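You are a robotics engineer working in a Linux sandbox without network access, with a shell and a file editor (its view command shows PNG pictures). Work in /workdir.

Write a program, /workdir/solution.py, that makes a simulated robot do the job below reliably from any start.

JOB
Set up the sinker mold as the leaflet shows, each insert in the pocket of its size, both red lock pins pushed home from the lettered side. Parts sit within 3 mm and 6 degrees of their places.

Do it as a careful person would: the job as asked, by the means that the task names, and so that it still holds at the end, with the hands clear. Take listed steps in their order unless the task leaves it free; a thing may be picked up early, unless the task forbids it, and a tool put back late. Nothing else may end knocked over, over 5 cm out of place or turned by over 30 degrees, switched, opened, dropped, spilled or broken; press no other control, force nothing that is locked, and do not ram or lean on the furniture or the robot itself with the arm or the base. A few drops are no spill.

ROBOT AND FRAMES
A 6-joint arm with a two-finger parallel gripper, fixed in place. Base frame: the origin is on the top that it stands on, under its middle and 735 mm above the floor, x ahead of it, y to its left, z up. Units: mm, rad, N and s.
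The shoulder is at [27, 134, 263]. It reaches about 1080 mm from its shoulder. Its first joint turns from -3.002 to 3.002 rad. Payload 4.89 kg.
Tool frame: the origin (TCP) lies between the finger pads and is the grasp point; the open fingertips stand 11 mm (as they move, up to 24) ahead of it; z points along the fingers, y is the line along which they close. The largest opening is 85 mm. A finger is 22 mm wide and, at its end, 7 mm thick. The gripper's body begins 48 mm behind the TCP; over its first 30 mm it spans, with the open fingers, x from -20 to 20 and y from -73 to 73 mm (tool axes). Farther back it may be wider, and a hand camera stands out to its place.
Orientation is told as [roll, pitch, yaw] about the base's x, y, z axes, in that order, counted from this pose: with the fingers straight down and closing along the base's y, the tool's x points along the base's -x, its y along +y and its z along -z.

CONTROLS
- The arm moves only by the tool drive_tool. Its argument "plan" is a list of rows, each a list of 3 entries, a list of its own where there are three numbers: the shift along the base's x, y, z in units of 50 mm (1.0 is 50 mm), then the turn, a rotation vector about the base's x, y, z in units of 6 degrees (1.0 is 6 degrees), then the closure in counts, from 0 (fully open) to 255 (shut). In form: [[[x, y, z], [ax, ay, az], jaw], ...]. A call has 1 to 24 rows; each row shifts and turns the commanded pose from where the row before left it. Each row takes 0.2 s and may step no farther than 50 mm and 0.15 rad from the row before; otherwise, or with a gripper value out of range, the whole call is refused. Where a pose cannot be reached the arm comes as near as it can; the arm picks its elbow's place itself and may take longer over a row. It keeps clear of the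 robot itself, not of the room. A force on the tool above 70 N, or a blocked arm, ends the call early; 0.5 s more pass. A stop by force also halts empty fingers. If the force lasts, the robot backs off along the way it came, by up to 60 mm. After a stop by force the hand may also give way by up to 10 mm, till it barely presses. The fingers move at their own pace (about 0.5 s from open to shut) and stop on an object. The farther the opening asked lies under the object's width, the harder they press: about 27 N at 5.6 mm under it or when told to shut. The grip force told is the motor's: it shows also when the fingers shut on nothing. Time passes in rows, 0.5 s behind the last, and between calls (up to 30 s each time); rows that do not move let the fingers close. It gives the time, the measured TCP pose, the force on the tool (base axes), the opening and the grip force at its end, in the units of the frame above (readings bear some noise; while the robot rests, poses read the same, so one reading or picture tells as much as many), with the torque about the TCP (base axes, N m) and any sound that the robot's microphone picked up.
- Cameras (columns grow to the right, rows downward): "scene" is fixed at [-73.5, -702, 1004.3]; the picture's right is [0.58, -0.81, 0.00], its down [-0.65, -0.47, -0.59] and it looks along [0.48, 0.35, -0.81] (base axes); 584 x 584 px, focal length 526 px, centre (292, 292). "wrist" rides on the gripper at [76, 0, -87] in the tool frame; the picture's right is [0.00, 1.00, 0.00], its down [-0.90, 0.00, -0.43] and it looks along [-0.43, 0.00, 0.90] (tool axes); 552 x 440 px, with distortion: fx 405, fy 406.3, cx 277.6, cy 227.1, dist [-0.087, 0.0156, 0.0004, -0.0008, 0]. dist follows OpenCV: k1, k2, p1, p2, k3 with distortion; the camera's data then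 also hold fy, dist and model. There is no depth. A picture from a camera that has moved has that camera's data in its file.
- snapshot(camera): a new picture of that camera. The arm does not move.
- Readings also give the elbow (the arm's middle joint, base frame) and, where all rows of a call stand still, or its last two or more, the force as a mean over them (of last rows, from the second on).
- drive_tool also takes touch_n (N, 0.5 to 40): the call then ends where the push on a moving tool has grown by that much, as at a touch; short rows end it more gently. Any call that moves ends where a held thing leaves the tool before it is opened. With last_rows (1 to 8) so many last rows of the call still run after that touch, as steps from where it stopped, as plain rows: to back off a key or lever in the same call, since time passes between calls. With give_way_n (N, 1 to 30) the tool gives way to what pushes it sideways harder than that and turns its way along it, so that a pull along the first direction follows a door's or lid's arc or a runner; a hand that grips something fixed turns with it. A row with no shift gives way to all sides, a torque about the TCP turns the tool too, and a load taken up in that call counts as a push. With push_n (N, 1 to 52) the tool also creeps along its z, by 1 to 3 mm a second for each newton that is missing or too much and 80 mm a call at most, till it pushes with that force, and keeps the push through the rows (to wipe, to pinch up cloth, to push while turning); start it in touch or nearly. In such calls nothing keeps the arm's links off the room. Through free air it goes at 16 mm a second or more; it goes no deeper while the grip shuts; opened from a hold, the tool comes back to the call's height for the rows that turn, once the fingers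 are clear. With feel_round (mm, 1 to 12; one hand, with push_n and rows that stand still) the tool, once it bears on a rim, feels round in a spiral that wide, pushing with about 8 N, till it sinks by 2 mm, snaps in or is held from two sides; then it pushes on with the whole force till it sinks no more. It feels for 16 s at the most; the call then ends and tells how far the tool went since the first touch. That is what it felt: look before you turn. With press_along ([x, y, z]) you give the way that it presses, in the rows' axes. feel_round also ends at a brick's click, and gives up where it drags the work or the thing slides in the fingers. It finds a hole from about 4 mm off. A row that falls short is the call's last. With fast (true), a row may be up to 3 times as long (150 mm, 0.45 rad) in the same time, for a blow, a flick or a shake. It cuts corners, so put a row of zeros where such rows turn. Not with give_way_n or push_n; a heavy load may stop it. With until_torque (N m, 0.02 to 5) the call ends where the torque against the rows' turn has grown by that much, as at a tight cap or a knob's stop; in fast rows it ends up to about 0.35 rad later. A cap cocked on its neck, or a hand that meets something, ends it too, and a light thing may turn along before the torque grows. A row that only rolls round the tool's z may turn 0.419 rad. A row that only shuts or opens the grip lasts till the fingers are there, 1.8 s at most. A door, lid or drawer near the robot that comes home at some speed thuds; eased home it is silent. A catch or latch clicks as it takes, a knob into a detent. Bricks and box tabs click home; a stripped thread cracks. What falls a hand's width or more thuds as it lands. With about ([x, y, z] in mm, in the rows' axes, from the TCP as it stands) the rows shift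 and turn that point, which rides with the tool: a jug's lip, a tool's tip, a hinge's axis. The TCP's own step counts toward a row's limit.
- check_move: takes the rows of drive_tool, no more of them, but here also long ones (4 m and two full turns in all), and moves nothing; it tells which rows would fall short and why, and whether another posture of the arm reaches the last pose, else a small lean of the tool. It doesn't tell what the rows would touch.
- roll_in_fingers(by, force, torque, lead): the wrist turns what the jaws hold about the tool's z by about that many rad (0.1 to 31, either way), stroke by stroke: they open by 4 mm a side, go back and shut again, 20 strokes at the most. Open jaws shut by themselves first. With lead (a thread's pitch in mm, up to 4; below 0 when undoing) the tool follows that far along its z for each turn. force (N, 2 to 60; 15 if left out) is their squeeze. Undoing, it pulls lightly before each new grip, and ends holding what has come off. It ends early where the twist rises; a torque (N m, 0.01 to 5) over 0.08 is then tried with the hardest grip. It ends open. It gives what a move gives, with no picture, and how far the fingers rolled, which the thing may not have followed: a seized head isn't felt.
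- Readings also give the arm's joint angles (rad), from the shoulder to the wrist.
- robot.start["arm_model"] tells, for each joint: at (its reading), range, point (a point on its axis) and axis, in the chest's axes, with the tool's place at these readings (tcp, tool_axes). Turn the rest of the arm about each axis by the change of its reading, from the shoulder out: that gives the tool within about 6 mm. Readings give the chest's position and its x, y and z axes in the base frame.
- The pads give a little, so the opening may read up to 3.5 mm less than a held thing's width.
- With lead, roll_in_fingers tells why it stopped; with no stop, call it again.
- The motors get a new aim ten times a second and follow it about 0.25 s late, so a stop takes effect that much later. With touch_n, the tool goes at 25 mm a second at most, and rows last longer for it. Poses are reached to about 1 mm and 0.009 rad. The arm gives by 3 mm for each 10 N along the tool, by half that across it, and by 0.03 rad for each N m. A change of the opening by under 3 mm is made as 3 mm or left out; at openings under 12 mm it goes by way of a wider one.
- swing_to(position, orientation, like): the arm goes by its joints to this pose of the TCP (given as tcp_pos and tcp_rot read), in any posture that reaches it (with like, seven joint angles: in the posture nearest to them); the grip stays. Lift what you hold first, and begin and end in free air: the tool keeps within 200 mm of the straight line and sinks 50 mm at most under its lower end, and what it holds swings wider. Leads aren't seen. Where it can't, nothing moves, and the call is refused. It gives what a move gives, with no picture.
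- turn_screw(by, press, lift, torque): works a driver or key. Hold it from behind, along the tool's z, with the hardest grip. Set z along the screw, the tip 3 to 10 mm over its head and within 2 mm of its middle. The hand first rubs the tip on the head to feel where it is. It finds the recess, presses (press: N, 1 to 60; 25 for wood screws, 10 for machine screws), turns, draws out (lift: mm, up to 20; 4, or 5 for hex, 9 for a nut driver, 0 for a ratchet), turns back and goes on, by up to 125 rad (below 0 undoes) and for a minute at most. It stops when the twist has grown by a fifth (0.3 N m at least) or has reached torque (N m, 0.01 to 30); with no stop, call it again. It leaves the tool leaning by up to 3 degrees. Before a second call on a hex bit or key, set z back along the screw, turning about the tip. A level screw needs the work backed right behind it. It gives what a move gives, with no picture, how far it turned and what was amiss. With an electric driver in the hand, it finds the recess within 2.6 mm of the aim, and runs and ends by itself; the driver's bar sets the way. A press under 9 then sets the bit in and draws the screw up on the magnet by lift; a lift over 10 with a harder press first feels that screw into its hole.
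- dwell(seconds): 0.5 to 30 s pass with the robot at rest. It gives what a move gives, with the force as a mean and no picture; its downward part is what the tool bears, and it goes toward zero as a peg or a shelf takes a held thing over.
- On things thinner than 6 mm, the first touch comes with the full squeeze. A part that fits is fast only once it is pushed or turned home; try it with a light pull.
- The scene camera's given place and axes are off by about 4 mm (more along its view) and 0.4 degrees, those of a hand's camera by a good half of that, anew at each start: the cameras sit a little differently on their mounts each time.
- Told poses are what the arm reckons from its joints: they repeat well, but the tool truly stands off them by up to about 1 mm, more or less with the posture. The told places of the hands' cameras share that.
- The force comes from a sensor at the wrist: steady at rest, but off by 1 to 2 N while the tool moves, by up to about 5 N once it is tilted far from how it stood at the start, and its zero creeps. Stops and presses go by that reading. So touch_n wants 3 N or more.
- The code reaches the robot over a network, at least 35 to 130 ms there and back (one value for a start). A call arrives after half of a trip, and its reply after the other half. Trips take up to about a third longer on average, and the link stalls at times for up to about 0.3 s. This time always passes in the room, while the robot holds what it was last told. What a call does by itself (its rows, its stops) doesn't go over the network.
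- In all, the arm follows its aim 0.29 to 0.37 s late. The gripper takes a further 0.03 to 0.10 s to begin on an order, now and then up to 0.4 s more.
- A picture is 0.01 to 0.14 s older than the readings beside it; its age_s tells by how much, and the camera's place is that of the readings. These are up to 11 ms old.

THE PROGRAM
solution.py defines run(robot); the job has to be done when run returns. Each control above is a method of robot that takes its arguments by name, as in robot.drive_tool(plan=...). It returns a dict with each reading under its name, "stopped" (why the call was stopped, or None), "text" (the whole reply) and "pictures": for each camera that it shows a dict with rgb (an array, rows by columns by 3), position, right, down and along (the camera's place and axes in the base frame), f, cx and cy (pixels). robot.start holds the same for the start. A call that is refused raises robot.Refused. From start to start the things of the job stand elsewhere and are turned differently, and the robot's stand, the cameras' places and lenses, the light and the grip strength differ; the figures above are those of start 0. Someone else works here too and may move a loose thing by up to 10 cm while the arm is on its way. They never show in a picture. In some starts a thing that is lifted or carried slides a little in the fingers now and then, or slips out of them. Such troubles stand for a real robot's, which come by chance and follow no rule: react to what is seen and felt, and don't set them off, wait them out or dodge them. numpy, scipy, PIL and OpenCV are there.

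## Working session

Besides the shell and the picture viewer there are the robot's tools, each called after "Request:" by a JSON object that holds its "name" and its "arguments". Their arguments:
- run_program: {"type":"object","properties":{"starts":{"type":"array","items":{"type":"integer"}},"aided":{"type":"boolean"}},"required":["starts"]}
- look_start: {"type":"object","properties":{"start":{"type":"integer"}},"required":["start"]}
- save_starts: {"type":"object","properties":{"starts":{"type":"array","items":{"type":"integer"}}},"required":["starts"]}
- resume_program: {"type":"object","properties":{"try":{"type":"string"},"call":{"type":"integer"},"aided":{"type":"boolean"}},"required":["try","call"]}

Start 0 reads:
clock: 0.0
tcp_pos: [605.5, 271.6, 353.3]
tcp_rot: [0.0, 0.0, 0.0]
ft_force: [0.3, -0.3, -0.2]
wrist_torque: [0.05, 0.04, 0.0]
finger_gap: 85.1
grasp_force: 0.1
joint angles: [0.241, 0.262, 0.0, 1.51, 1.772, 1.571, 0.241]
elbow: [165.0, 33.1, 673.9]
chest position: [-0.2, -0.0, 262.9]
chest axes: [[1.0, 0.0, 0.0], [0.0, 1.0, 0.0], [0.0, 0.0, 1.0]]
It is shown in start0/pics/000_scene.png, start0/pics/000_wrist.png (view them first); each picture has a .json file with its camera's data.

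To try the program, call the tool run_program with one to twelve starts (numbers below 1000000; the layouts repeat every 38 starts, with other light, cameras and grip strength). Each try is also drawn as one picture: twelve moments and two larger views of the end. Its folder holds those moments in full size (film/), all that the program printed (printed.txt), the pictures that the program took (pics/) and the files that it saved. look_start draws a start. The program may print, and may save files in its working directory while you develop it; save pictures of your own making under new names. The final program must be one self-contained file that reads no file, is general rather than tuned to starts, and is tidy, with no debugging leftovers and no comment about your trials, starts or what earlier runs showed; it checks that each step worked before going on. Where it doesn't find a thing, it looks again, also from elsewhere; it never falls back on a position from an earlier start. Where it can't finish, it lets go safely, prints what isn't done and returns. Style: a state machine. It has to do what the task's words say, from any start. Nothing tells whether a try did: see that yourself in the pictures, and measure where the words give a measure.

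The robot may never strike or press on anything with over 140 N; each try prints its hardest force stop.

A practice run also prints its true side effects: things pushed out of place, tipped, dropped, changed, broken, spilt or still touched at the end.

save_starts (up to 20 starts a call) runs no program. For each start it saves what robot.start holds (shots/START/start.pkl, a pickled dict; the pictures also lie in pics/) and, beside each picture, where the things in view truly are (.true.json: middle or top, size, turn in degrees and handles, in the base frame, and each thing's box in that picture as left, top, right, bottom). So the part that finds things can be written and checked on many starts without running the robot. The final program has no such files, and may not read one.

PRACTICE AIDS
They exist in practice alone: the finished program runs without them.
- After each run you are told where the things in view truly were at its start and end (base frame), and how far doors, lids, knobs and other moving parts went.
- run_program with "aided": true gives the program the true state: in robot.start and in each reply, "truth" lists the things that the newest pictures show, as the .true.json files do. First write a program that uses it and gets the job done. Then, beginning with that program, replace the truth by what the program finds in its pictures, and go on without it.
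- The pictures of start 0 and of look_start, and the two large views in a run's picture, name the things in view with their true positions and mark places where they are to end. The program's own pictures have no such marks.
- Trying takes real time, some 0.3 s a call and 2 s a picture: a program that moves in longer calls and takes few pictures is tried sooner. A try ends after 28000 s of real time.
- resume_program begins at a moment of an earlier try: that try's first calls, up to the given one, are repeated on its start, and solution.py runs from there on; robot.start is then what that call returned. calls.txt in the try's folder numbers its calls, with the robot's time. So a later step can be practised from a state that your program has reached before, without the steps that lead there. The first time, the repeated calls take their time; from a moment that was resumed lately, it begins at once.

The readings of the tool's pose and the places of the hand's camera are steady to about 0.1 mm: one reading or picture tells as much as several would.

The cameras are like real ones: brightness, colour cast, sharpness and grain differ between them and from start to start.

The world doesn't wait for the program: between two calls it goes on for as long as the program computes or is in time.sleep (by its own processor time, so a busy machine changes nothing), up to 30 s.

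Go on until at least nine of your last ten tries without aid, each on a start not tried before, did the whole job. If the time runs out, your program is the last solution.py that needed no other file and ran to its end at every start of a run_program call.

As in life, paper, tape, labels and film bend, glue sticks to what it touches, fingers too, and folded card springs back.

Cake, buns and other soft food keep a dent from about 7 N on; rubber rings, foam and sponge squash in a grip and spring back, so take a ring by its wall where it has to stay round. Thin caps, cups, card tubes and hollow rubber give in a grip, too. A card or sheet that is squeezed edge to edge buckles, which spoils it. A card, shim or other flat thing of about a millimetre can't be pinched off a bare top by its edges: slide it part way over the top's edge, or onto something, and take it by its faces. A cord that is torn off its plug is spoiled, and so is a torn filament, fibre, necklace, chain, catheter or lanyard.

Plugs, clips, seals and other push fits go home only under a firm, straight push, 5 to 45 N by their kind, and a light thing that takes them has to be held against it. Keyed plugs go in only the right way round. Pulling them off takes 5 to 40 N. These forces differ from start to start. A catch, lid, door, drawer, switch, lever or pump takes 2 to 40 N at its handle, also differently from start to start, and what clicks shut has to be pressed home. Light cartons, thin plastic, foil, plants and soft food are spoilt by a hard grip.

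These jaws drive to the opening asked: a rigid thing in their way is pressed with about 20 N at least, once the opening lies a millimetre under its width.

```bash
cd /workdir; ls -laR . | head -50; cat start0/pics/*.json; nproc; python3 -V; python3 -c "import cv2, scipy, numpy; print(cv2.__version__, scipy.__version__, numpy.__version__)"
```

```text
.:
total 16
drwxr-xr-x  4 agent agent 4096 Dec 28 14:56 .
drwxr-xr-x 22 root  root  4096 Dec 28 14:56 ..
drwxr-xr-x  2 agent agent 4096 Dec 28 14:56 pics
drwxr-xr-x  3 agent agent 4096 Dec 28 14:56 start0

./pics:
total 8
drwxr-xr-x 2 agent agent 4096 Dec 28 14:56 .
drwxr-xr-x 4 agent agent 4096 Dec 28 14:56 ..

./start0:
total 12
drwxr-xr-x 3 agent agent 4096 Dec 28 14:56 .
drwxr-xr-x 4 agent agent 4096 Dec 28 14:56 ..
drwxr-xr-x 2 agent agent 4096 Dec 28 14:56 pics

./start0/pics:
total 848
drwxr-xr-x 2 agent agent   4096 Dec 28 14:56 .
drwxr-xr-x 3 agent agent   4096 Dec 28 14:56 ..
-rw-r--r-- 1 agent agent    196 Jan  1  1970 000_scene.json
-rw-r--r-- 1 agent agent 509476 Jan  1  1970 000_scene.png
-rw-r--r-- 1 agent agent    271 Jan  1  1970 000_wrist.json
-rw-r--r-- 1 agent agent 336320 Jan  1  1970 000_wrist.png
{"position": [-73.5, -702.0, 1004.3], "right": [0.5847, -0.8112, 0.0], "down": [-0.6549, -0.472, -0.5902], "along": [0.4788, 0.3451, -0.8073], "f": 525.6, "cx": 292.0, "cy": 292.0, "age_s": 0.019}{"position": [529.5, 271.8, 439.2], "right": [-0.0013, 1.0, -0.0003], "down": [0.9026, 0.0013, 0.4304], "along": [0.4304, 0.0003, -0.9026], "f": 405.0, "cx": 277.6, "cy": 227.1, "fy": 406.3, "dist": [-0.087, 0.0156, 0.0004, -0.0008, 0], "model": "radial", "age_s": 0.025}2
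Python 3.13.15
4.12.0 1.16.1 2.3.5
```

View /workdir/start0/pics/000_scene.png

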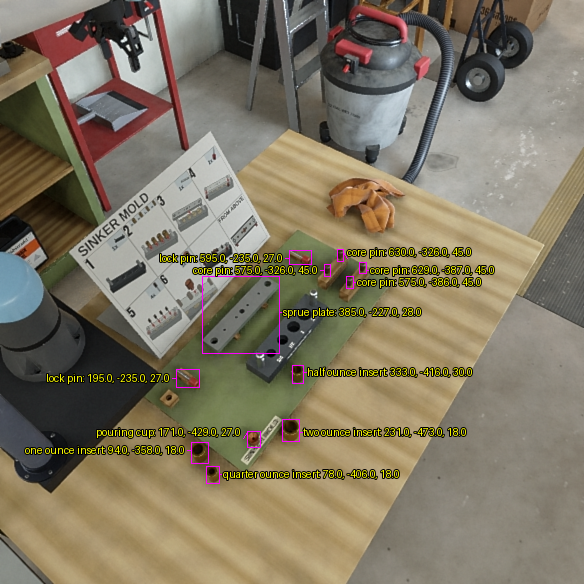

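View /workdir/start0/pics/000_wrist.png

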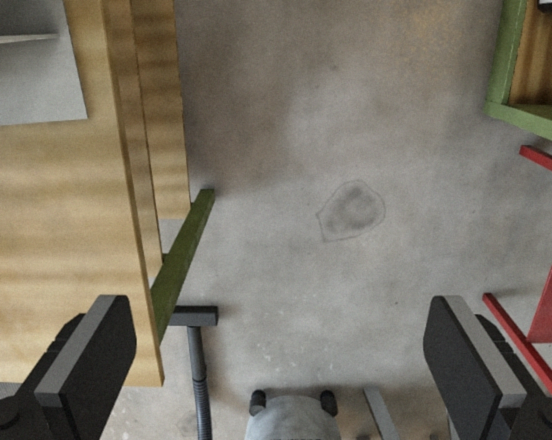

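Request:
{"name": "save_starts", "arguments": {"starts": [0,1,2,3,4,5,6,7,8,9,10,11,12,13,14,15,16,17,18,19]}}

```text
shots/0: start.pkl, pics/000_scene.true.json, pics/000_wrist.true.json
shots/1: start.pkl, pics/000_scene.true.json, pics/000_wrist.true.json
shots/2: start.pkl, pics/000_scene.true.json, pics/000_wrist.true.json
shots/3: start.pkl, pics/000_scene.true.json, pics/000_wrist.true.json
shots/4: start.pkl, pics/000_scene.true.json, pics/000_wrist.true.json
shots/5: start.pkl, pics/000_scene.true.json, pics/000_wrist.true.json
shots/6: start.pkl, pics/000_scene.true.json, pics/000_wrist.true.json
shots/7: start.pkl, pics/000_scene.true.json, pics/000_wrist.true.json
shots/8: start.pkl, pics/000_scene.true.json, pics/000_wrist.true.json
shots/9: start.pkl, pics/000_scene.true.json, pics/000_wrist.true.json
shots/10: start.pkl, pics/000_scene.true.json, pics/000_wrist.true.json
shots/11: start.pkl, pics/000_scene.true.json, pics/000_wrist.true.json
shots/12: start.pkl, pics/000_scene.true.json, pics/000_wrist.true.json
shots/13: start.pkl, pics/000_scene.true.json, pics/000_wrist.true.json
shots/14: start.pkl, pics/000_scene.true.json, pics/000_wrist.true.json
shots/15: start.pkl, pics/000_scene.true.json, pics/000_wrist.true.json
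shots/16: start.pkl, pics/000_scene.true.json, pics/000_wrist.true.json
shots/17: start.pkl, pics/000_scene.true.json, pics/000_wrist.true.json
shots/18: start.pkl, pics/000_scene.true.json, pics/000_wrist.true.json
shots/19: start.pkl, pics/000_scene.true.json, pics/000_wrist.true.json
```

Request:
{"name": "look_start", "arguments": {"start": 1}}

```text
clock: 0.0
tcp_pos: [425.7, -377.2, 298.0]
tcp_rot: [0.002, 0.0, 0.0]
ft_force: [-0.4, -0.3, 0.0]
wrist_torque: [0.06, -0.06, 0.01]
finger_gap: 85.2
grasp_force: 0.1
joint angles: [-1.059, 0.105, 0.0, 1.847, 1.95, 1.571, -1.058]
elbow: [88.2, -35.2, 686.1]
chest position: [-0.1, 0.0, 263.0]
chest axes: [[1.0, 0.0, 0.0], [0.0, 1.0, 0.0], [0.0, 0.0, 1.0]]
pictures: runs/002_start1/pics/000_scene.png, runs/002_start1/pics/000_wrist.png
```

```bash
cd /workdir; cat shots/0/pics/000_scene.true.json; echo; cat shots/0/pics/000_wrist.true.json; echo; python3 -c "
import pickle
d=pickle.load(open('shots/0/start.pkl','rb'))
for k,v in d.items():
    if k!='pictures': print(k, v)
for k,v in d['pictures'].items():
    print(k, {a:(b if a!='rgb' else b.shape) for a,b in v.items()})
"; ls shots/0/pics
```

```text
{"time_s": 0.0, "things": [{"name": "quarter ounce insert", "centre": [78.0, -406.0, 18.0], "size": [20.0, 20.0, 36.0], "yaw": 25.0, "tilt": 0, "foot_top_z": [0.0, 36.0], "box": [206, 466, 219, 483]}, {"name": "half ounce insert", "centre": [333.0, -416.0, 30.0], "size": [24.0, 24.0, 36.0], "yaw": 63.0, "tilt": 0, "foot_top_z": [12.0, 48.0], "box": [292, 365, 303, 383]}, {"name": "one ounce insert", "centre": [94.0, -358.0, 18.0], "size": [28.0, 28.0, 36.0], "yaw": 2.0, "tilt": 0, "foot_top_z": [0.0, 36.0], "box": [191, 442, 208, 463]}, {"name": "two ounce insert", "centre": [231.0, -473.0, 18.0], "size": [32.0, 32.0,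 36.0], "yaw": -90.0, "tilt": 0, "foot_top_z": [0.0, 36.0], "box": [282, 419, 299, 441]}, {"name": "sprue plate", "centre": [385.0, -227.0, 28.0], "size": [216.0, 44.0, 12.0], "yaw": 0.0, "tilt": 0, "foot_top_z": [22.0, 34.0], "box": [202, 276, 279, 353]}, {"name": "lock pin", "centre": [195.0, -235.0, 27.0], "size": [16.0, 58.0, 16.0], "yaw": 0.0, "tilt": 0, "foot_top_z": [19.0, 35.0], "box": [176, 369, 199, 387]}, {"name": "lock pin", "centre": [595.0, -235.0, 27.0], "size": [16.0, 58.0, 16.0], "yaw": 0.0, "tilt": 0, "foot_top_z": [19.0, 35.0], "box": [289, 250, 311, 264]}, {"name": "core pin", "centre": [575.0, -386.0, 45.0], "size": [14.0, 14.0, 58.0], "yaw": 0.0, "tilt": 2, "foot_top_z": [16.0, 74.0], "box": [346, 276, 353, 288]}, {"name": "core pin", "centre": [629.0, -387.0, 45.0], "size": [14.0, 14.0, 58.0], "yaw": 0.0, "tilt": 2, "foot_top_z": [16.0, 74.0], "box": [359, 262, 366, 273]}, {"name": "core pin", "centre": [575.0, -326.0, 45.0], "size": [14.0, 14.0, 58.0], "yaw": 0.0, "tilt": 2, "foot_top_z": [16.0, 74.0], "box": [324, 264, 330, 276]}, {"name": "core pin", "centre": [630.0, -326.0, 45.0], "size": [14.0, 14.0, 58.0], "yaw": 0.0, "tilt": 2, "foot_top_z": [16.0, 74.0], "box": [337, 249, 343, 261]}, {"name": "pouring cup", "centre": [171.0, -429.0, 27.0], "size": [23.0, 22.0, 30.0], "yaw": 157.0, "tilt": 0, "foot_top_z": [12.0, 42.0], "box": [247, 431, 260, 447]}]}
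{"time_s": 0.0, "things": [{"name": "quarter ounce insert", "centre": [78.0, -406.0, 18.0], "size": [20.0, 20.0, 36.0], "yaw": 25.0, "tilt": 0, "foot_top_z": [0.0, 36.0]}, {"name": "half ounce insert", "centre": [333.0, -416.0, 30.0], "size": [24.0, 24.0, 36.0], "yaw": 63.0, "tilt": 0, "foot_top_z": [12.0, 48.0]}, {"name": "one ounce insert", "centre": [94.0, -358.0, 18.0], "size": [28.0, 28.0, 36.0], "yaw": 2.0, "tilt": 0, "foot_top_z": [0.0, 36.0]}, {"name": "two ounce insert", "centre": [231.0, -473.0, 18.0], "size": [32.0, 32.0, 36.0], "yaw": -90.0, "tilt": 0, "foot_top_z": [0.0, 36.0]}, {"name": "sprue plate", "centre": [385.0, -227.0, 28.0], "size": [216.0, 44.0, 12.0], "yaw": 0.0, "tilt": 0, "foot_top_z": [22.0, 34.0]}, {"name": "lock pin", "centre": [195.0, -235.0, 27.0], "size": [16.0, 58.0, 16.0], "yaw": 0.0, "tilt": 0, "foot_top_z": [19.0, 35.0]}, {"name": "lock pin", "centre": [595.0, -235.0, 27.0], "size": [16.0, 58.0, 16.0], "yaw": 0.0, "tilt": 0, "foot_top_z": [19.0, 35.0]}, {"name": "core pin", "centre": [575.0, -386.0, 45.0], "size": [14.0, 14.0, 58.0], "yaw": 0.0, "tilt": 2, "foot_top_z": [16.0, 74.0]}, {"name": "core pin", "centre": [629.0, -387.0, 45.0], "size": [14.0, 14.0, 58.0], "yaw": 0.0, "tilt": 2, "foot_top_z": [16.0, 74.0]}, {"name": "core pin", "centre": [575.0, -326.0, 45.0], "size": [14.0, 14.0, 58.0], "yaw": 0.0, "tilt": 2, "foot_top_z": [16.0, 74.0]}, {"name": "core pin", "centre": [630.0, -326.0, 45.0], "size": [14.0, 14.0, 58.0], "yaw": 0.0, "tilt": 2, "foot_top_z": [16.0, 74.0]}, {"name": "pouring cup", "centre": [171.0, -429.0, 27.0], "size": [23.0, 22.0, 30.0], "yaw": 157.0, "tilt": 0, "foot_top_z": [12.0, 42.0]}]}
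stopped None
text clock: 0.0
tcp_pos: [605.5, 271.6, 353.3]
tcp_rot: [0.0, 0.0, 0.0]
ft_force: [0.3, -0.3, -0.2]
wrist_torque: [0.05, 0.04, 0.0]
finger_gap: 85.1
grasp_force: 0.1
joint angles: [0.241, 0.262, 0.0, 1.51, 1.772, 1.571, 0.241]
elbow: [165.0, 33.1, 673.9]
chest position: [-0.2, -0.0, 262.9]
chest axes: [[1.0, 0.0, 0.0], [0.0, 1.0, 0.0], [0.0, 0.0, 1.0]]
clock 0.0
tcp_pos [605.5, 271.6, 353.3]
tcp_rot [0.0, 0.0, 0.0]
ft_force [0.3, -0.3, -0.2]
wrist_torque [0.05, 0.04, 0.0]
finger_gap 85.1
grasp_force 0.1
joint angles [0.241, 0.262, 0.0, 1.51, 1.772, 1.571, 0.241]
elbow [165.0, 33.1, 673.9]
chest position [-0.2, -0.0, 262.9]
chest axes [[1.0, 0.0, 0.0], [0.0, 1.0, 0.0], [0.0, 0.0, 1.0]]
arm_model {'at': [0.24016, 0.26197, 0.0, 1.50971, 1.77221, 1.5708, 0.23998], 'range': [[-2.96706, 2.96706], [-1.65806, 1.95477], [0.0, 0.0], [0.03491, 2.86234], [-1.15192, 4.76475], [-2.96706, 2.96706], [-3.05433, 3.05433]], 'point': [[60.0, 0.0, 0.0], [27.2, 134.0, 0.0], [27.2, 134.0, 0.0], [165.2, 33.0, 410.5], [538.3, 124.4, 332.4], [508.1, 247.7, 332.4], [605.3, 271.5, 232.4]], 'axis': [[0.0, 0.0, 1.0], [-0.2379, 0.9713, 0.0], [0.0, 0.0, 0.0], [-0.2379, 0.9713, 0.0], [0.2379, -0.9713, 0.0], [-0.9713, -0.2379, -0.0007], [0.0007, 0.0002, -1.0]], 'slides': [False, False, False, False, False, False, False], 'tcp': [605.4, 271.6, 90.4], 'tool_axes': [[-1.0, -0.0002, -0.0007], [-0.0002, 1.0, 0.0002], [0.0007, 0.0002, -1.0]]}
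scene {'position': array([ -73.5, -702. , 1004.3]), 'right': array([ 0.5847, -0.8112,  0.    ]), 'down': array([-0.6549, -0.472 , -0.5902]), 'along': array([ 0.4788,  0.3451, -0.8073]), 'f': 525.6, 'cx': 292.0, 'cy': 292.0, 'age_s': 0.019, 'rgb': (584, 584, 3)}
wrist {'position': array([529.5, 271.8, 439.2]), 'right': array([-1.3e-03,  1.0e+00, -3.0e-04]), 'down': array([0.9026, 0.0013, 0.4304]), 'along': array([ 4.304e-01,  3.000e-04, -9.026e-01]), 'f': 405.0, 'cx': 277.6, 'cy': 227.1, 'fy': 406.3, 'dist': array([-0.087 ,  0.0156,  0.0004, -0.0008,  0.    ]), 'model': 'radial', 'age_s': 0.025, 'rgb': (440, 552, 3)}
000_scene.json
000_scene.png
000_scene.true.json
000_wrist.json
000_wrist.png
000_wrist.true.json
```

View /workdir/runs/002_start1/pics/000_scene.png

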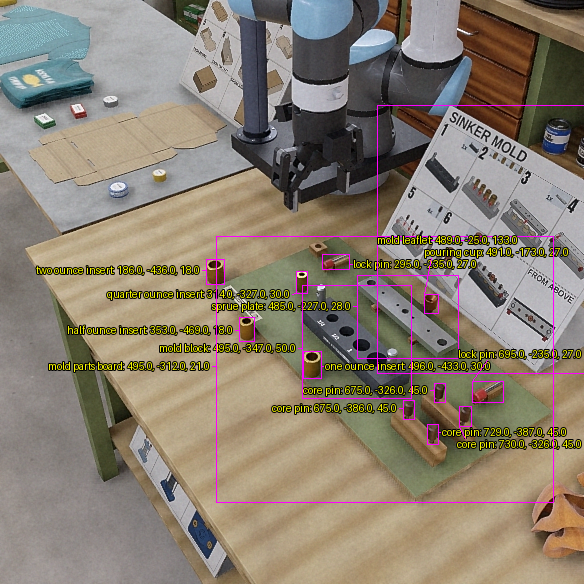

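View /workdir/runs/002_start1/pics/000_wrist.png

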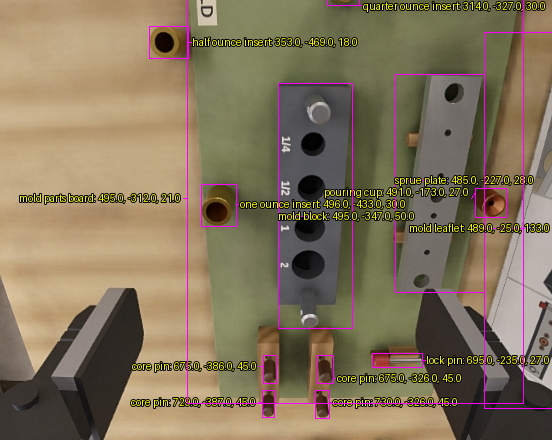

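Request:
{"name": "save_starts", "arguments": {"starts": [20,21,22,23,24,25,26,27,28,29,30,31,32,33,34,35,36,37,38,39]}}

```text
shots/20: start.pkl, pics/000_scene.true.json, pics/000_wrist.true.json
shots/21: start.pkl, pics/000_scene.true.json, pics/000_wrist.true.json
shots/22: start.pkl, pics/000_scene.true.json, pics/000_wrist.true.json
shots/23: start.pkl, pics/000_scene.true.json, pics/000_wrist.true.json
shots/24: start.pkl, pics/000_scene.true.json, pics/000_wrist.true.json
shots/25: start.pkl, pics/000_scene.true.json, pics/000_wrist.true.json
shots/26: start.pkl, pics/000_scene.true.json, pics/000_wrist.true.json
shots/27: start.pkl, pics/000_scene.true.json, pics/000_wrist.true.json
shots/28: start.pkl, pics/000_scene.true.json, pics/000_wrist.true.json
shots/29: start.pkl, pics/000_scene.true.json, pics/000_wrist.true.json
shots/30: start.pkl, pics/000_scene.true.json, pics/000_wrist.true.json
shots/31: start.pkl, pics/000_scene.true.json, pics/000_wrist.true.json
shots/32: start.pkl, pics/000_scene.true.json, pics/000_wrist.true.json
shots/33: start.pkl, pics/000_scene.true.json, pics/000_wrist.true.json
shots/34: start.pkl, pics/000_scene.true.json, pics/000_wrist.true.json
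shots/35: start.pkl, pics/000_scene.true.json, pics/000_wrist.true.json
shots/36: start.pkl, pics/000_scene.true.json, pics/000_wrist.true.json
shots/37: start.pkl, pics/000_scene.true.json, pics/000_wrist.true.json
shots/38: start.pkl, pics/000_scene.true.json, pics/000_wrist.true.json
shots/39: start.pkl, pics/000_scene.true.json, pics/000_wrist.true.json
```

```bash
cd /workdir; mkdir -p dev view; cat > dev/mont.py <<'E'
import pickle, numpy as np, cv2, json
for g in range(0,20,6):
    ims=[]
    for s in range(g,g+6):
        try: d=pickle.load(open(f'shots/{s}/start.pkl','rb'))
        except: 
            ims.append(np.zeros((584,584,3),np.uint8)); continue
        im=d['pictures']['scene']['rgb'][:,:,::-1].copy()
        im=cv2.resize(im,(584,584))
        cv2.putText(im,str(s),(10,30),0,1,(0,255,255),2)
        ims.append(im)
    cv2.imwrite(f'view/m{g}.png',np.vstack([np.hstack(ims[:3]),np.hstack(ims[3:])]))
E
python3 dev/mont.py; ls runs/002_start1/pics; cat shots/1/pics/000_scene.true.json
```

```text
000_scene.json
000_scene.png
000_wrist.json
000_wrist.png
{"time_s": 0.0, "things": [{"name": "quarter ounce insert", "centre": [314.0, -327.0, 30.0], "size": [20.0, 20.0, 36.0], "yaw": -87.0, "tilt": 0, "foot_top_z": [12.0, 48.0], "box": [296, 271, 307, 293]}, {"name": "half ounce insert", "centre": [353.0, -469.0, 18.0], "size": [24.0, 24.0, 36.0], "yaw": -47.0, "tilt": 0, "foot_top_z": [0.0, 36.0], "box": [239, 317, 254, 341]}, {"name": "one ounce insert", "centre": [496.0, -433.0, 30.0], "size": [28.0, 28.0, 36.0], "yaw": 142.0, "tilt": 0, "foot_top_z": [12.0, 48.0], "box": [303, 351, 321, 378]}, {"name": "two ounce insert", "centre": [186.0, -436.0, 18.0], "size": [32.0, 32.0, 36.0], "yaw": 66.0, "tilt": 0, "foot_top_z": [0.0, 36.0], "box": [206, 259, 224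, 284]}, {"name": "sprue plate", "centre": [485.0, -227.0, 28.0], "size": [216.0, 44.0, 12.0], "yaw": 0.0, "tilt": 0, "foot_top_z": [22.0, 34.0], "box": [357, 275, 458, 358]}, {"name": "lock pin", "centre": [295.0, -235.0, 27.0], "size": [16.0, 58.0, 16.0], "yaw": 0.0, "tilt": 0, "foot_top_z": [19.0, 35.0], "box": [322, 254, 349, 269]}, {"name": "lock pin", "centre": [695.0, -235.0, 27.0], "size": [16.0, 58.0, 16.0], "yaw": 0.0, "tilt": 0, "foot_top_z": [19.0, 35.0], "box": [472, 381, 503, 402]}, {"name": "core pin", "centre": [675.0, -386.0, 45.0], "size": [14.0, 14.0, 58.0], "yaw": 0.0, "tilt": 2, "foot_top_z": [16.0, 74.0], "box": [403, 400, 414, 419]}, {"name": "core pin", "centre": [729.0, -387.0, 45.0], "size": [14.0, 14.0, 58.0], "yaw": 0.0, "tilt": 2, "foot_top_z": [16.0, 74.0], "box": [427, 424, 438, 444]}, {"name": "core pin", "centre": [675.0, -326.0, 45.0], "size": [14.0, 14.0, 58.0], "yaw": 0.0, "tilt": 2, "foot_top_z": [16.0, 74.0], "box": [434, 383, 445, 402]}, {"name": "core pin", "centre": [730.0, -326.0, 45.0], "size": [14.0, 14.0, 58.0], "yaw": 0.0, "tilt": 2, "foot_top_z": [16.0, 74.0], "box": [459, 406, 471, 426]}, {"name": "pouring cup", "centre": [491.0, -173.0, 27.0], "size": [23.0, 22.0, 30.0], "yaw": 57.0, "tilt": 0, "foot_top_z": [12.0, 42.0], "box": [424, 294, 438, 313]}, {"name": "mold block", "centre": [495.0, -347.0, 50.0], "size": [216.0, 60.0, 76.0], "yaw": 0.0, "tilt": 0, "foot_top_z": [12.0, 88.0], "box": [302, 285, 411, 398]}, {"name": "mold parts board", "centre": [495.0, -312.0, 21.0], "size": [560.0, 280.0, 42.0], "yaw": 0.0, "tilt": 0, "foot_top_z": [0.0, 42.0], "box": [216, 236, 553, 502]}, {"name": "mold leaflet", "centre": [489.0, -25.0, 133.0], "size": [420.0, 193.0, 265.0], "yaw": 0.0, "tilt": 0, "foot_top_z": [0.0, 265.0], "box":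 [377, 105, 584, 373]}]}
```

View /workdir/view/m0.png

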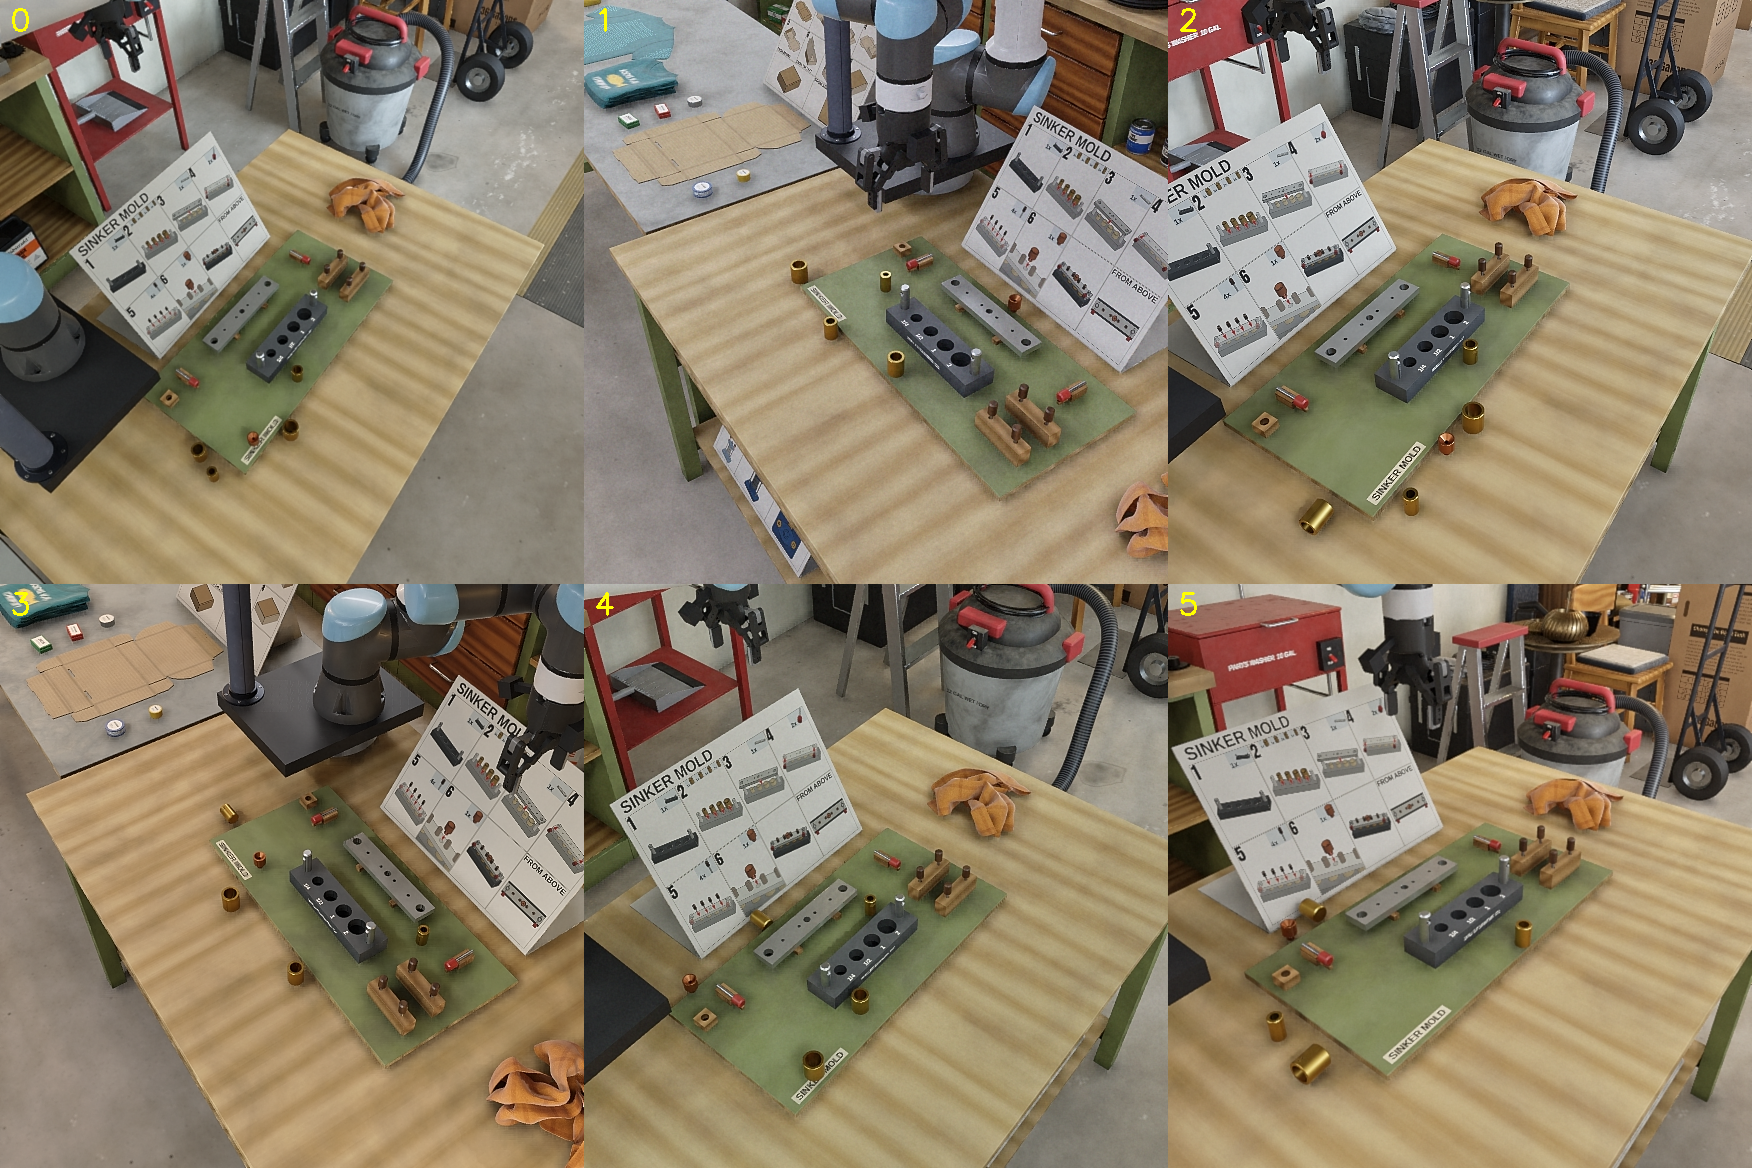

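View /workdir/view/m6.png

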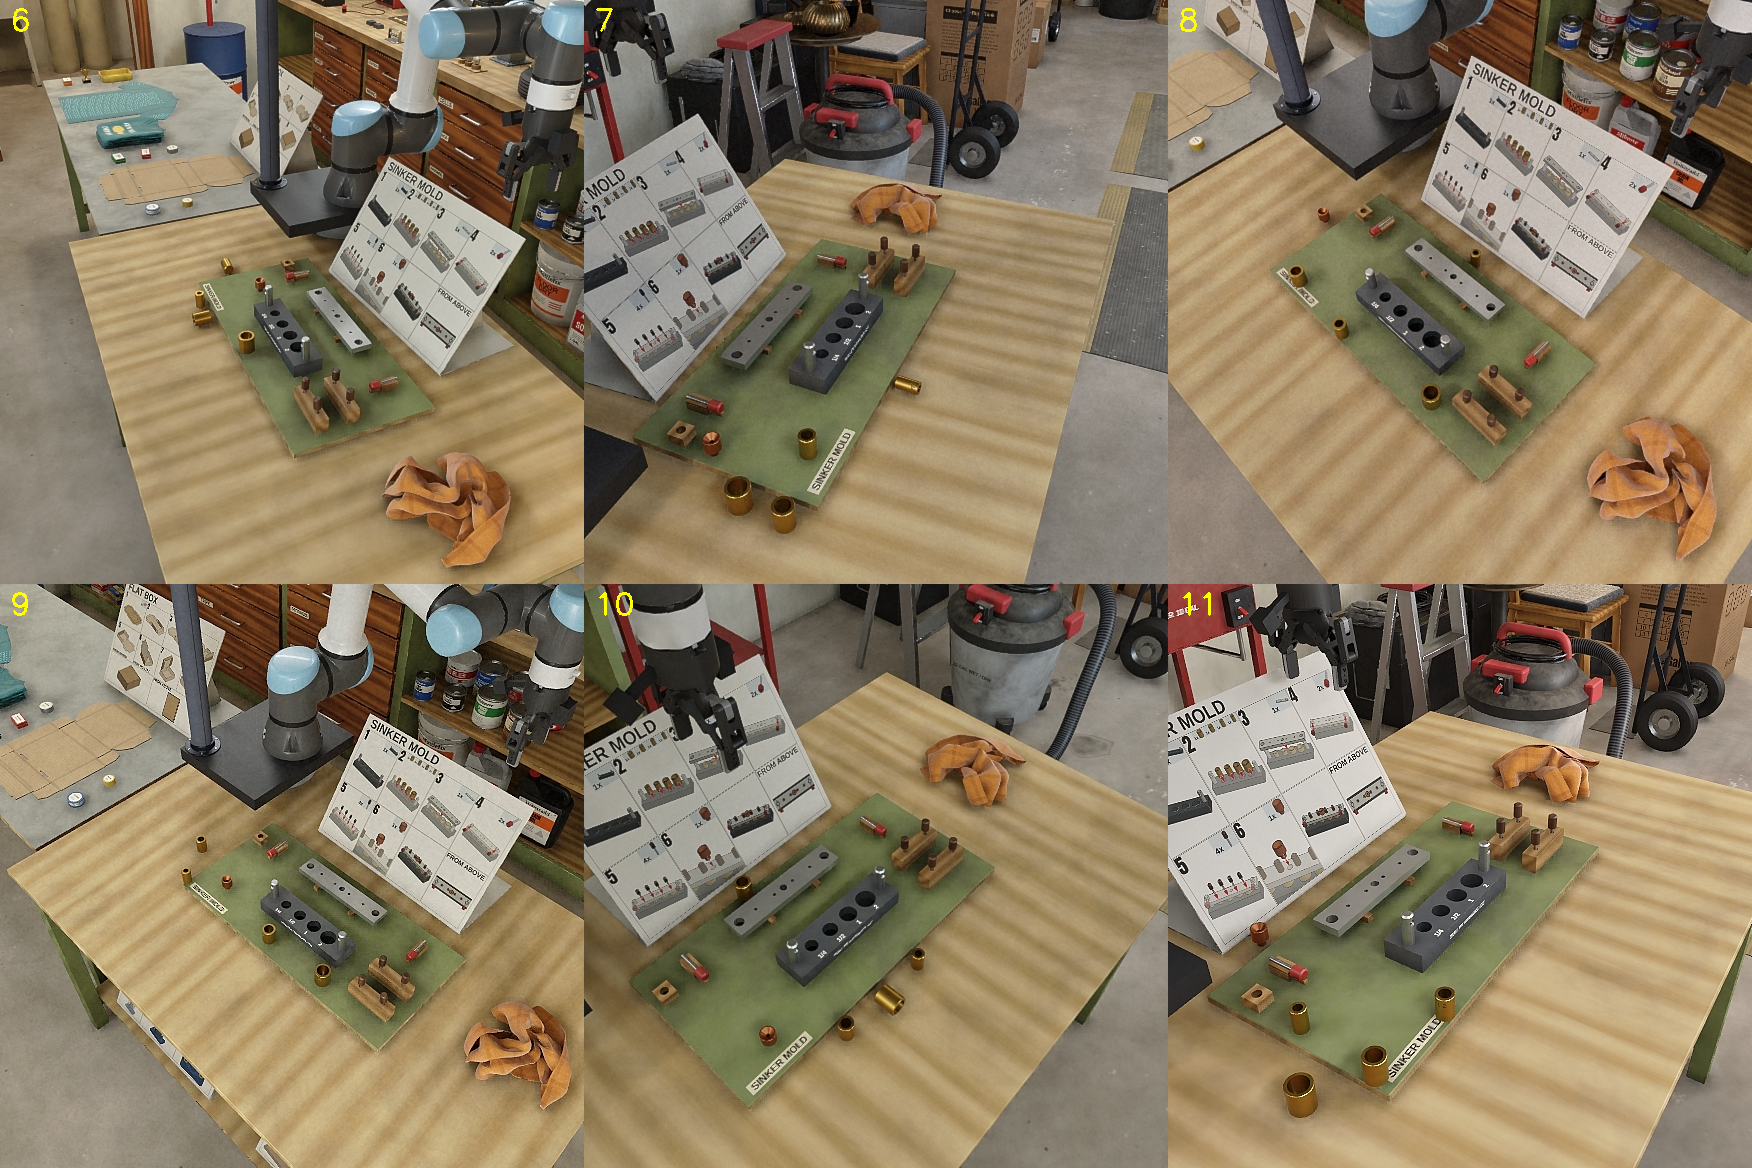

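```bash
cd /workdir; cat > dev/tab.py <<'E'
import pickle, numpy as np, json
for s in range(40):
    d=pickle.load(open(f'shots/{s}/start.pkl','rb'))
    T={}
    for c in ('scene','wrist'):
        for t in json.load(open(f'shots/{s}/pics/000_{c}.true.json'))['things']:
            T[(t['name'],tuple(t['centre']))]=t
    sc=d['pictures']['scene']; w=d['pictures']['wrist']
    print(s,'tcp',np.round(d['tcp_pos']).astype(int).tolist(),np.round(d['tcp_rot'],2).tolist(),'cam',np.round(sc['position']).astype(int).tolist(),int(sc['f']),sc['rgb'].shape[:2],int(w['f']),w['rgb'].shape[:2], 'chest',d['chest position'])
    print('    ',' '.join(f"{k[0].split()[0][:4]}{[int(x) for x in k[1]]}"+(f"y{t['yaw']:.0f}" if 'plate' in k[0] or 'block' in k[0] or 'leaflet' in k[0] else '') for k,t in T.items() if 'core' not in k[0] and 'lock pin' not in k[0] and 'board' not in k[0]).replace(', ',','))
E
python3 dev/tab.py
```

```text
0 tcp [606, 272, 353] [0.0, 0.0, 0.0] cam [-74, -702, 1004] 525 (584, 584) 405 (440, 552) chest [-0.2, -0.0, 262.9]
     quar[78,-406,18] half[333,-416,30] one[94,-358,18] two[231,-473,18] spru[385,-227,28]y0 pour[171,-429,27]
1 tcp [426, -377, 298] [0.0, 0.0, 0.0] cam [1214, -952, 932] 775 (584, 584) 405 (440, 552) chest [-0.1, 0.0, 263.0]
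     quar[314,-327,30] half[353,-469,18] one[496,-433,30] two[186,-436,18] spru[485,-227,28]y0 pour[491,-173,27] mold[495,-347,50]y0 mold[489,-25,133]y0
2 tcp [611, 23, 353] [0.0, 0.0, 0.0] cam [-156, -792, 771] 665 (584, 584) 405 (440, 552) chest [-0.1, -0.1, 263.0]
     quar[206,-482,18] half[463,-406,30] one[126,-393,14] two[364,-475,18] spru[435,-227,28]y0 pour[305,-469,15] mold[430,-28,133]y1
3 tcp [595, -71, 352] [0.0, 0.0, -0.0] cam [1085, -790, 1104] 760 (584, 584) 405 (440, 552) chest [0.1, -0.2, 263.1]
     quar[575,-209,30] half[127,-334,12] one[513,-428,18] two[319,-441,18] spru[435,-177,28]y0 pour[277,-354,27] mold[482,26,133]y-1 mold[445,-297,50]y0
4 tcp [619, 85, 353] [0.0, 0.0, 0.0] cam [-192, -890, 1086] 802 (584, 584) 405 (440, 552) chest [0.0, -0.1, 262.9]
     quar[532,-288,30] half[396,-153,12] one[365,-406,30] two[233,-427,30] spru[435,-227,28]y0 pour[218,-173,27] mold[485,-36,133]y0
5 tcp [611, -142, 266] [-0.0, 0.0, 0.0] cam [-98, -814, 604] 619 (584, 584) 405 (440, 552) chest [0.1, -0.1, 263.0]
     quar[178,-297,18] half[510,-440,30] one[367,-138,14] two[169,-373,16] spru[485,-227,28]y0 pour[310,-153,15] mold[504,-20,133]y1 mold[495,-347,50]y0 oran[955,-273,22]
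6 tcp [615, 46, 353] [0.0, 0.0, 0.0] cam [1402, -742, 850] 649 (584, 584) 405 (440, 552) chest [0.0, -0.3, 263.1]
     quar[243,-469,18] half[125,-367,12] one[304,-483,14] two[439,-430,30] spru[435,-227,28]y0 pour[255,-331,27] mold[430,-34,133]y5
7 tcp [621, 116, 353] [0.0, 0.0, 0.0] cam [-200, -654, 674] 643 (584, 584) 405 (440, 552) chest [0.0, 0.1, 263.0]
     quar[455,-427,10] half[282,-354,30] one[185,-373,18] two[187,-310,18] spru[485,-177,28]y0 pour[234,-241,27] mold[490,3,133]y3
8 tcp [629, 96, 325] [0.0, 0.0, 0.0] cam [871, -642, 892] 567 (584, 584) 405 (440, 552) chest [0.1, 0.2, 263.0]
     quar[427,-160,18] half[373,-440,30] one[230,-426,30] two[576,-417,30] spru[435,-227,28]y0 pour[134,-296,15] mold[441,-21,133]y1
9 tcp [616, 57, 353] [0.0, 0.0, 0.0] cam [993, -948, 1108] 648 (584, 584) 405 (440, 552) chest [-0.0, 0.0, 263.0]
     quar[166,-438,30] half[105,-346,18] one[408,-420,30] two[553,-415,30] spru[435,-227,28]y0 pour[243,-388,27] mold[469,-22,133]y-2
10 tcp [429, -202, 350] [-0.0, 0.0, -0.0] cam [128, -762, 845] 617 (584, 584) 405 (440, 552) chest [0.0, -0.1, 263.0]
     quar[537,-474,18] half[381,-472,18] one[441,-178,30] two[457,-487,16] spru[485,-227,28]y0 pour[295,-405,27] mold[480,-37,133]y1 mold[495,-347,50]y0
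11 tcp [554, -48, 268] [0.0, 0.0, 0.0] cam [-195, -769, 644] 719 (584, 584) 405 (440, 552) chest [-0.0, 0.0, 262.9]
     quar[186,-310,30] half[293,-440,30] one[177,-426,30] two[113,-376,18] spru[435,-227,28]y0 pour[279,-151,15] mold[445,-27,133]y0 mold[445,-347,50]y0
12 tcp [621, 117, 354] [-0.0, -0.0, -0.0] cam [870, -707, 861] 557 (584, 584) 405 (440, 552) chest [0.0, 0.3, 262.9]
     quar[420,-181,30] half[126,-370,18] one[278,-388,30] two[470,-414,30] spru[435,-227,28]y0 pour[150,-484,11] mold[429,-36,133]y-3
13 tcp [618, 71, 353] [0.0, 0.0, 0.0] cam [1060, -702, 1194] 685 (584, 584) 405 (440, 552) chest [-0.0, -0.0, 263.2]
     quar[351,-427,30] half[185,-418,30] one[260,-491,14] two[497,-425,30] spru[435,-227,28]y0 pour[281,-154,15] mold[445,-27,133]y0
14 tcp [620, 91, 353] [0.0, 0.0, 0.0] cam [1428, -748, 790] 667 (584, 584) 405 (440, 552) chest [0.1, -0.1, 263.0]
     quar[330,-417,30] half[178,-340,30] one[387,-448,30] two[589,-356,30] spru[435,-227,28]y0 pour[248,-159,15] mold[419,-23,133]y1
15 tcp [439, -339, 272] [-0.0, 0.0, 0.0] cam [1039, -624, 765] 569 (584, 584) 405 (440, 552) chest [-0.0, 0.1, 262.9]
     quar[591,-375,30] half[313,-362,30] one[473,-435,18] two[403,-428,18] spru[485,-177,28]y0 pour[256,-420,15] mold[495,-297,50]y0 mold[474,28,133]y-1
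16 tcp [488, 61, 337] [0.0, -0.0, 0.0] cam [30, -658, 824] 615 (584, 584) 405 (440, 552) chest [-0.0, -0.2, 263.0]
     quar[367,-418,30] half[254,-489,18] one[428,-490,18] two[597,-250,30] spru[435,-227,28]y0 pour[300,-256,27] mold[420,-39,133]y3
17 tcp [480, -434, 355] [0.0, 0.0, 0.0] cam [1170, -812, 1018] 773 (584, 584) 405 (440, 552) chest [0.0, 0.0, 263.1]
     quar[547,-109,18] half[161,-259,18] one[428,-234,30] two[303,-436,18] spru[485,-177,28]y0 pour[484,-103,15] mold[495,-297,50]y0
18 tcp [606, 3, 353] [0.0, 0.0, 0.0] cam [-293, -655, 805] 660 (584, 584) 405 (440, 552) chest [-0.1, -0.1, 263.0]
     quar[205,-431,30] one[112,-477,18] two[423,-485,16] spru[335,-227,28]y0 pour[69,-287,27] mold[374,-17,133]y1
19 tcp [479, -124, 285] [-0.0, -0.0, 0.0] cam [1492, 288, 865] 787 (584, 584) 405 (440, 552) chest [-0.1, -0.0, 263.2]
     quar[610,103,30] half[295,-10,30] one[368,-20,30] two[535,-81,18] spru[433,183,28]y45 pour[310,-133,11] mold[525,105,50]y45
20 tcp [235, -552, 346] [0.0, 0.0, 0.0] cam [1109, -435, 647] 611 (584, 584) 405 (440, 552) chest [0.1, 0.1, 263.0]
     quar[373,-98,18] half[380,-357,30] one[348,-292,30] two[184,-269,18] spru[485,-177,28]y0 pour[216,-341,27]
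21 tcp [489, 98, 289] [0.0, 0.0, -0.0] cam [-26, -827, 598] 637 (584, 584) 405 (440, 552) chest [-0.0, 0.0, 262.9]
     quar[578,-374,30] half[248,-422,18] one[517,-417,18] two[402,-374,30] spru[485,-177,28]y0 pour[184,-320,15] mold[513,15,133]y5
22 tcp [531, -141, 339] [0.0, 0.0, -0.0] cam [926, -722, 788] 572 (584, 584) 405 (440, 552) chest [0.0, -0.1, 263.0]
     quar[155,-329,18] half[350,-89,12] one[333,-222,30] two[574,-426,18] spru[485,-177,28]y0 pour[400,-424,15] mold[488,29,133]y1 mold[495,-297,50]y0
23 tcp [463, -106, 271] [-0.0, 0.0, 0.0] cam [-129, -761, 603] 675 (584, 584) 405 (440, 552) chest [-0.0, 0.1, 263.1]
     quar[448,-366,18] half[571,-75,30] one[365,-41,19] two[177,-316,18] spru[485,-127,28]y0 pour[398,-317,27] mold[495,73,133]y0 mold[495,-247,50]y0
24 tcp [602, -38, 320] [0.0, 0.0, 0.0] cam [864, -812, 756] 541 (584, 584) 405 (440, 552) chest [-0.3, 0.0, 263.1]
     quar[204,-355,18] half[330,-391,30] one[393,-369,30] two[492,-422,18] spru[485,-177,28]y0 pour[339,-218,27] mold[503,9,133]y-4 mold[495,-297,50]y0
25 tcp [616, -98, 293] [0.0, -0.0, 0.0] cam [965, -551, 845] 601 (584, 584) 405 (440, 552) chest [0.0, -0.0, 263.1]
     quar[334,-255,30] half[382,-98,12] one[244,-424,18] two[601,-399,30] spru[485,-177,28]y0 pour[160,-217,15] mold[533,21,133]y2 mold[495,-297,50]y0
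26 tcp [621, 117, 353] [0.0, 0.0, 0.0] cam [-311, -609, 657] 595 (584, 584) 405 (440, 552) chest [0.0, 0.2, 263.1]
     quar[580,-420,30] half[353,-176,30] one[263,-346,30] two[642,-497,16] spru[485,-227,28]y0 pour[143,-315,15] mold[485,-37,133]y0
27 tcp [496, -398, 261] [0.0, 0.0, 0.0] cam [1136, -460, 619] 562 (584, 584) 405 (440, 552) chest [0.1, 0.1, 262.9]
     quar[519,-385,30] half[469,-366,30] one[391,-380,30] two[173,-362,16] spru[485,-177,28]y0 pour[423,-234,27] mold[495,-297,50]y0
28 tcp [518, -212, 327] [0.0, 0.0, 0.0] cam [-39, -751, 761] 651 (584, 584) 405 (440, 552) chest [-0.2, -0.2, 263.0]
     quar[350,-285,30] half[150,-399,18] one[215,-447,30] two[277,-430,30] spru[435,-227,28]y0 pour[443,-132,18] mold[421,-22,133]y0 mold[445,-347,50]y0
29 tcp [439, -117, 337] [-0.0, 0.0, 0.0] cam [-44, -593, 806] 610 (584, 584) 405 (440, 552) chest [0.0, -0.1, 263.1]
     quar[530,-432,10] half[337,-182,30] one[304,-384,30] two[440,-366,30] spru[485,-177,28]y0 pour[180,-306,11] mold[477,4,133]y2 mold[495,-297,50]y0
30 tcp [445, -17, 326] [-0.0, 0.0, 0.0] cam [-154, -772, 590] 624 (584, 584) 405 (440, 552) chest [-0.1, 0.0, 263.0]
     quar[403,-433,30] half[152,-276,18] one[331,-471,18] two[345,-415,30] spru[435,-227,28]y0 pour[282,-220,27] mold[470,-38,133]y3 mold[445,-347,50]y0
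31 tcp [449, -176, 352] [0.0, 0.0, 0.0] cam [43, -624, 864] 654 (584, 584) 405 (440, 552) chest [-0.2, -0.1, 263.1]
     quar[347,-225,30] half[216,-333,30] one[350,-443,14] two[550,-398,30] spru[485,-177,28]y0 pour[294,-428,15] mold[522,11,133]y5 mold[495,-297,50]y0
32 tcp [474, -104, 334] [-0.0, -0.0, -0.0] cam [839, -600, 813] 559 (584, 584) 405 (440, 552) chest [-0.0, -0.0, 262.9]
     quar[285,-406,30] half[282,-484,12] one[67,-412,18] two[149,-390,30] spru[385,-227,28]y0 pour[338,-152,15] mold[410,-20,133]y1 mold[395,-347,50]y0
33 tcp [526, 456, 354] [0.0, -0.0, 0.0] cam [204, -630, 782] 637 (584, 584) 405 (440, 552) chest [-0.1, -0.2, 263.1]
     quar[368,-199,30] half[336,-103,30] one[397,-149,30] two[277,-190,18] spru[397,147,28]y45 pour[298,-45,27] mold[291,301,133]y42 oran[762,447,22]
34 tcp [487, -218, 355] [0.0, 0.0, 0.0] cam [1035, -491, 716] 600 (584, 584) 405 (440, 552) chest [0.1, 0.1, 263.0]
     quar[192,-293,30] half[390,-466,18] one[172,-478,18] two[233,-410,30] spru[435,-227,28]y0 pour[168,-363,27] mold[449,-23,133]y2 mold[445,-347,50]y0
35 tcp [621, 126, 353] [0.0, -0.0, 0.0] cam [-352, -874, 886] 802 (584, 584) 405 (440, 552) chest [-0.0, 0.1, 263.1]
     quar[431,-285,30] half[411,-485,12] one[334,-481,18] two[570,-411,30] spru[485,-227,28]y0 pour[247,-385,27] mold[483,-32,133]y4
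36 tcp [573, -175, 306] [0.0, 0.0, 0.0] cam [919, -534, 859] 576 (584, 584) 405 (440, 552) chest [0.0, -0.2, 262.9]
     quar[380,-440,30] half[415,-286,30] one[320,-491,14] two[252,-422,30] spru[485,-227,28]y0 pour[218,-344,27] mold[482,-42,133]y4 mold[495,-347,50]y0
37 tcp [436, -12, 360] [0.0, 0.0, 0.0] cam [953, -804, 586] 540 (584, 584) 405 (440, 552) chest [0.0, 0.1, 263.0]
     quar[377,-280,30] half[290,-469,18] one[376,-418,30] two[280,-417,30] spru[435,-227,28]y0 pour[139,-338,15] mold[466,-27,133]y1
38 tcp [501, -5, 326] [0.0, 0.0, 0.0] cam [-282, -676, 686] 647 (584, 584) 405 (440, 552) chest [0.0, -0.1, 263.0]
     quar[78,-406,18] half[333,-416,30] one[94,-358,18] two[231,-473,18] spru[385,-227,28]y0 pour[171,-429,27] mold[404,-41,133]y3
39 tcp [576, -268, 276] [0.0, 0.0, 0.0] cam [934, -853, 722] 534 (584, 584) 405 (440, 552) chest [-0.1, 0.1, 262.8]
     quar[314,-327,30] half[353,-469,18] one[496,-433,30] two[186,-436,18] spru[485,-227,28]y0 pour[491,-173,27] mold[495,-347,50]y0 mold[489,-25,133]y0
```

```bash
cd /workdir; cat > dev/mont.py <<'E'
import pickle, numpy as np, cv2, json, sys
S=[int(a) for a in sys.argv[2:]]
ims=[]
for s in S:
    d=pickle.load(open(f'shots/{s}/start.pkl','rb'))
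    im=d['pictures']['scene']['rgb'][:,:,::-1].copy()
    cv2.putText(im,str(s),(10,30),0,1,(0,255,255),2)
    ims.append(im)
cv2.imwrite(sys.argv[1],np.vstack([np.hstack(ims[:3]),np.hstack(ims[3:])]))
E
python3 dev/mont.py view/m1.png 19 33 23 12 28 29
cat > solution.py <<'E'
import numpy as np
from scipy.spatial.transform import Rotation as Rot
R0=np.diag([-1.,1,-1])
def run(robot):
    st=[robot.start]
    def pose():
        r=st[0]; return np.array(r['tcp_pos']), Rot.from_euler('xyz',r['tcp_rot']).as_matrix()
    def go(p,E,jaw=0):
        p0,E0=pose(); d=np.array(p)-p0; rv=Rot.from_matrix(E@E0.T).as_rotvec()
        n=int(max(np.linalg.norm(d)/45,np.linalg.norm(rv)/0.14,0))+1
        rows=[[list(d/n/50),list(rv/n/np.radians(6)),jaw]]*n
        for i in range(0,n,24):
            st[0]=robot.drive_tool(plan=rows[i:i+24])
        print(st[0]['text']); print(list(st[0].get('pictures',{}).keys()))
    def E(yaw,tilt): return (Rot.from_euler('z',yaw,degrees=True)*Rot.from_euler('y',-tilt,degrees=True)).as_matrix()
    def snap(): 
        r=robot.snapshot(camera='wrist'); print(r['text'])
    go([490,-300,300],E(90,20))
    go([490,-230,260],E(90,20)); snap()
    for x in (350,445,540,635):
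        go([x,-140,215],E(90,30)); snap()
    for x in (635,540,445,350):
        go([x,-190,130],E(90,30)); snap()
    go([350,-250,200],E(90,0))
    go([420,-347,120],E(90,0)); snap()
    go([560,-347,120],E(90,0)); snap()
    go([700,-347,110],E(90,0)); snap()
    go([695,-235,80],E(90,0)); snap()
    go([485,-227,100],E(90,0)); snap()
    go([295,-235,80],E(90,0)); snap()
    go([295,-235,200],E(90,0))
    go([495,-400,200],E(90,30))
    go([495,-400,100],E(90,30)); snap()
E
```

```text
(no output)
```

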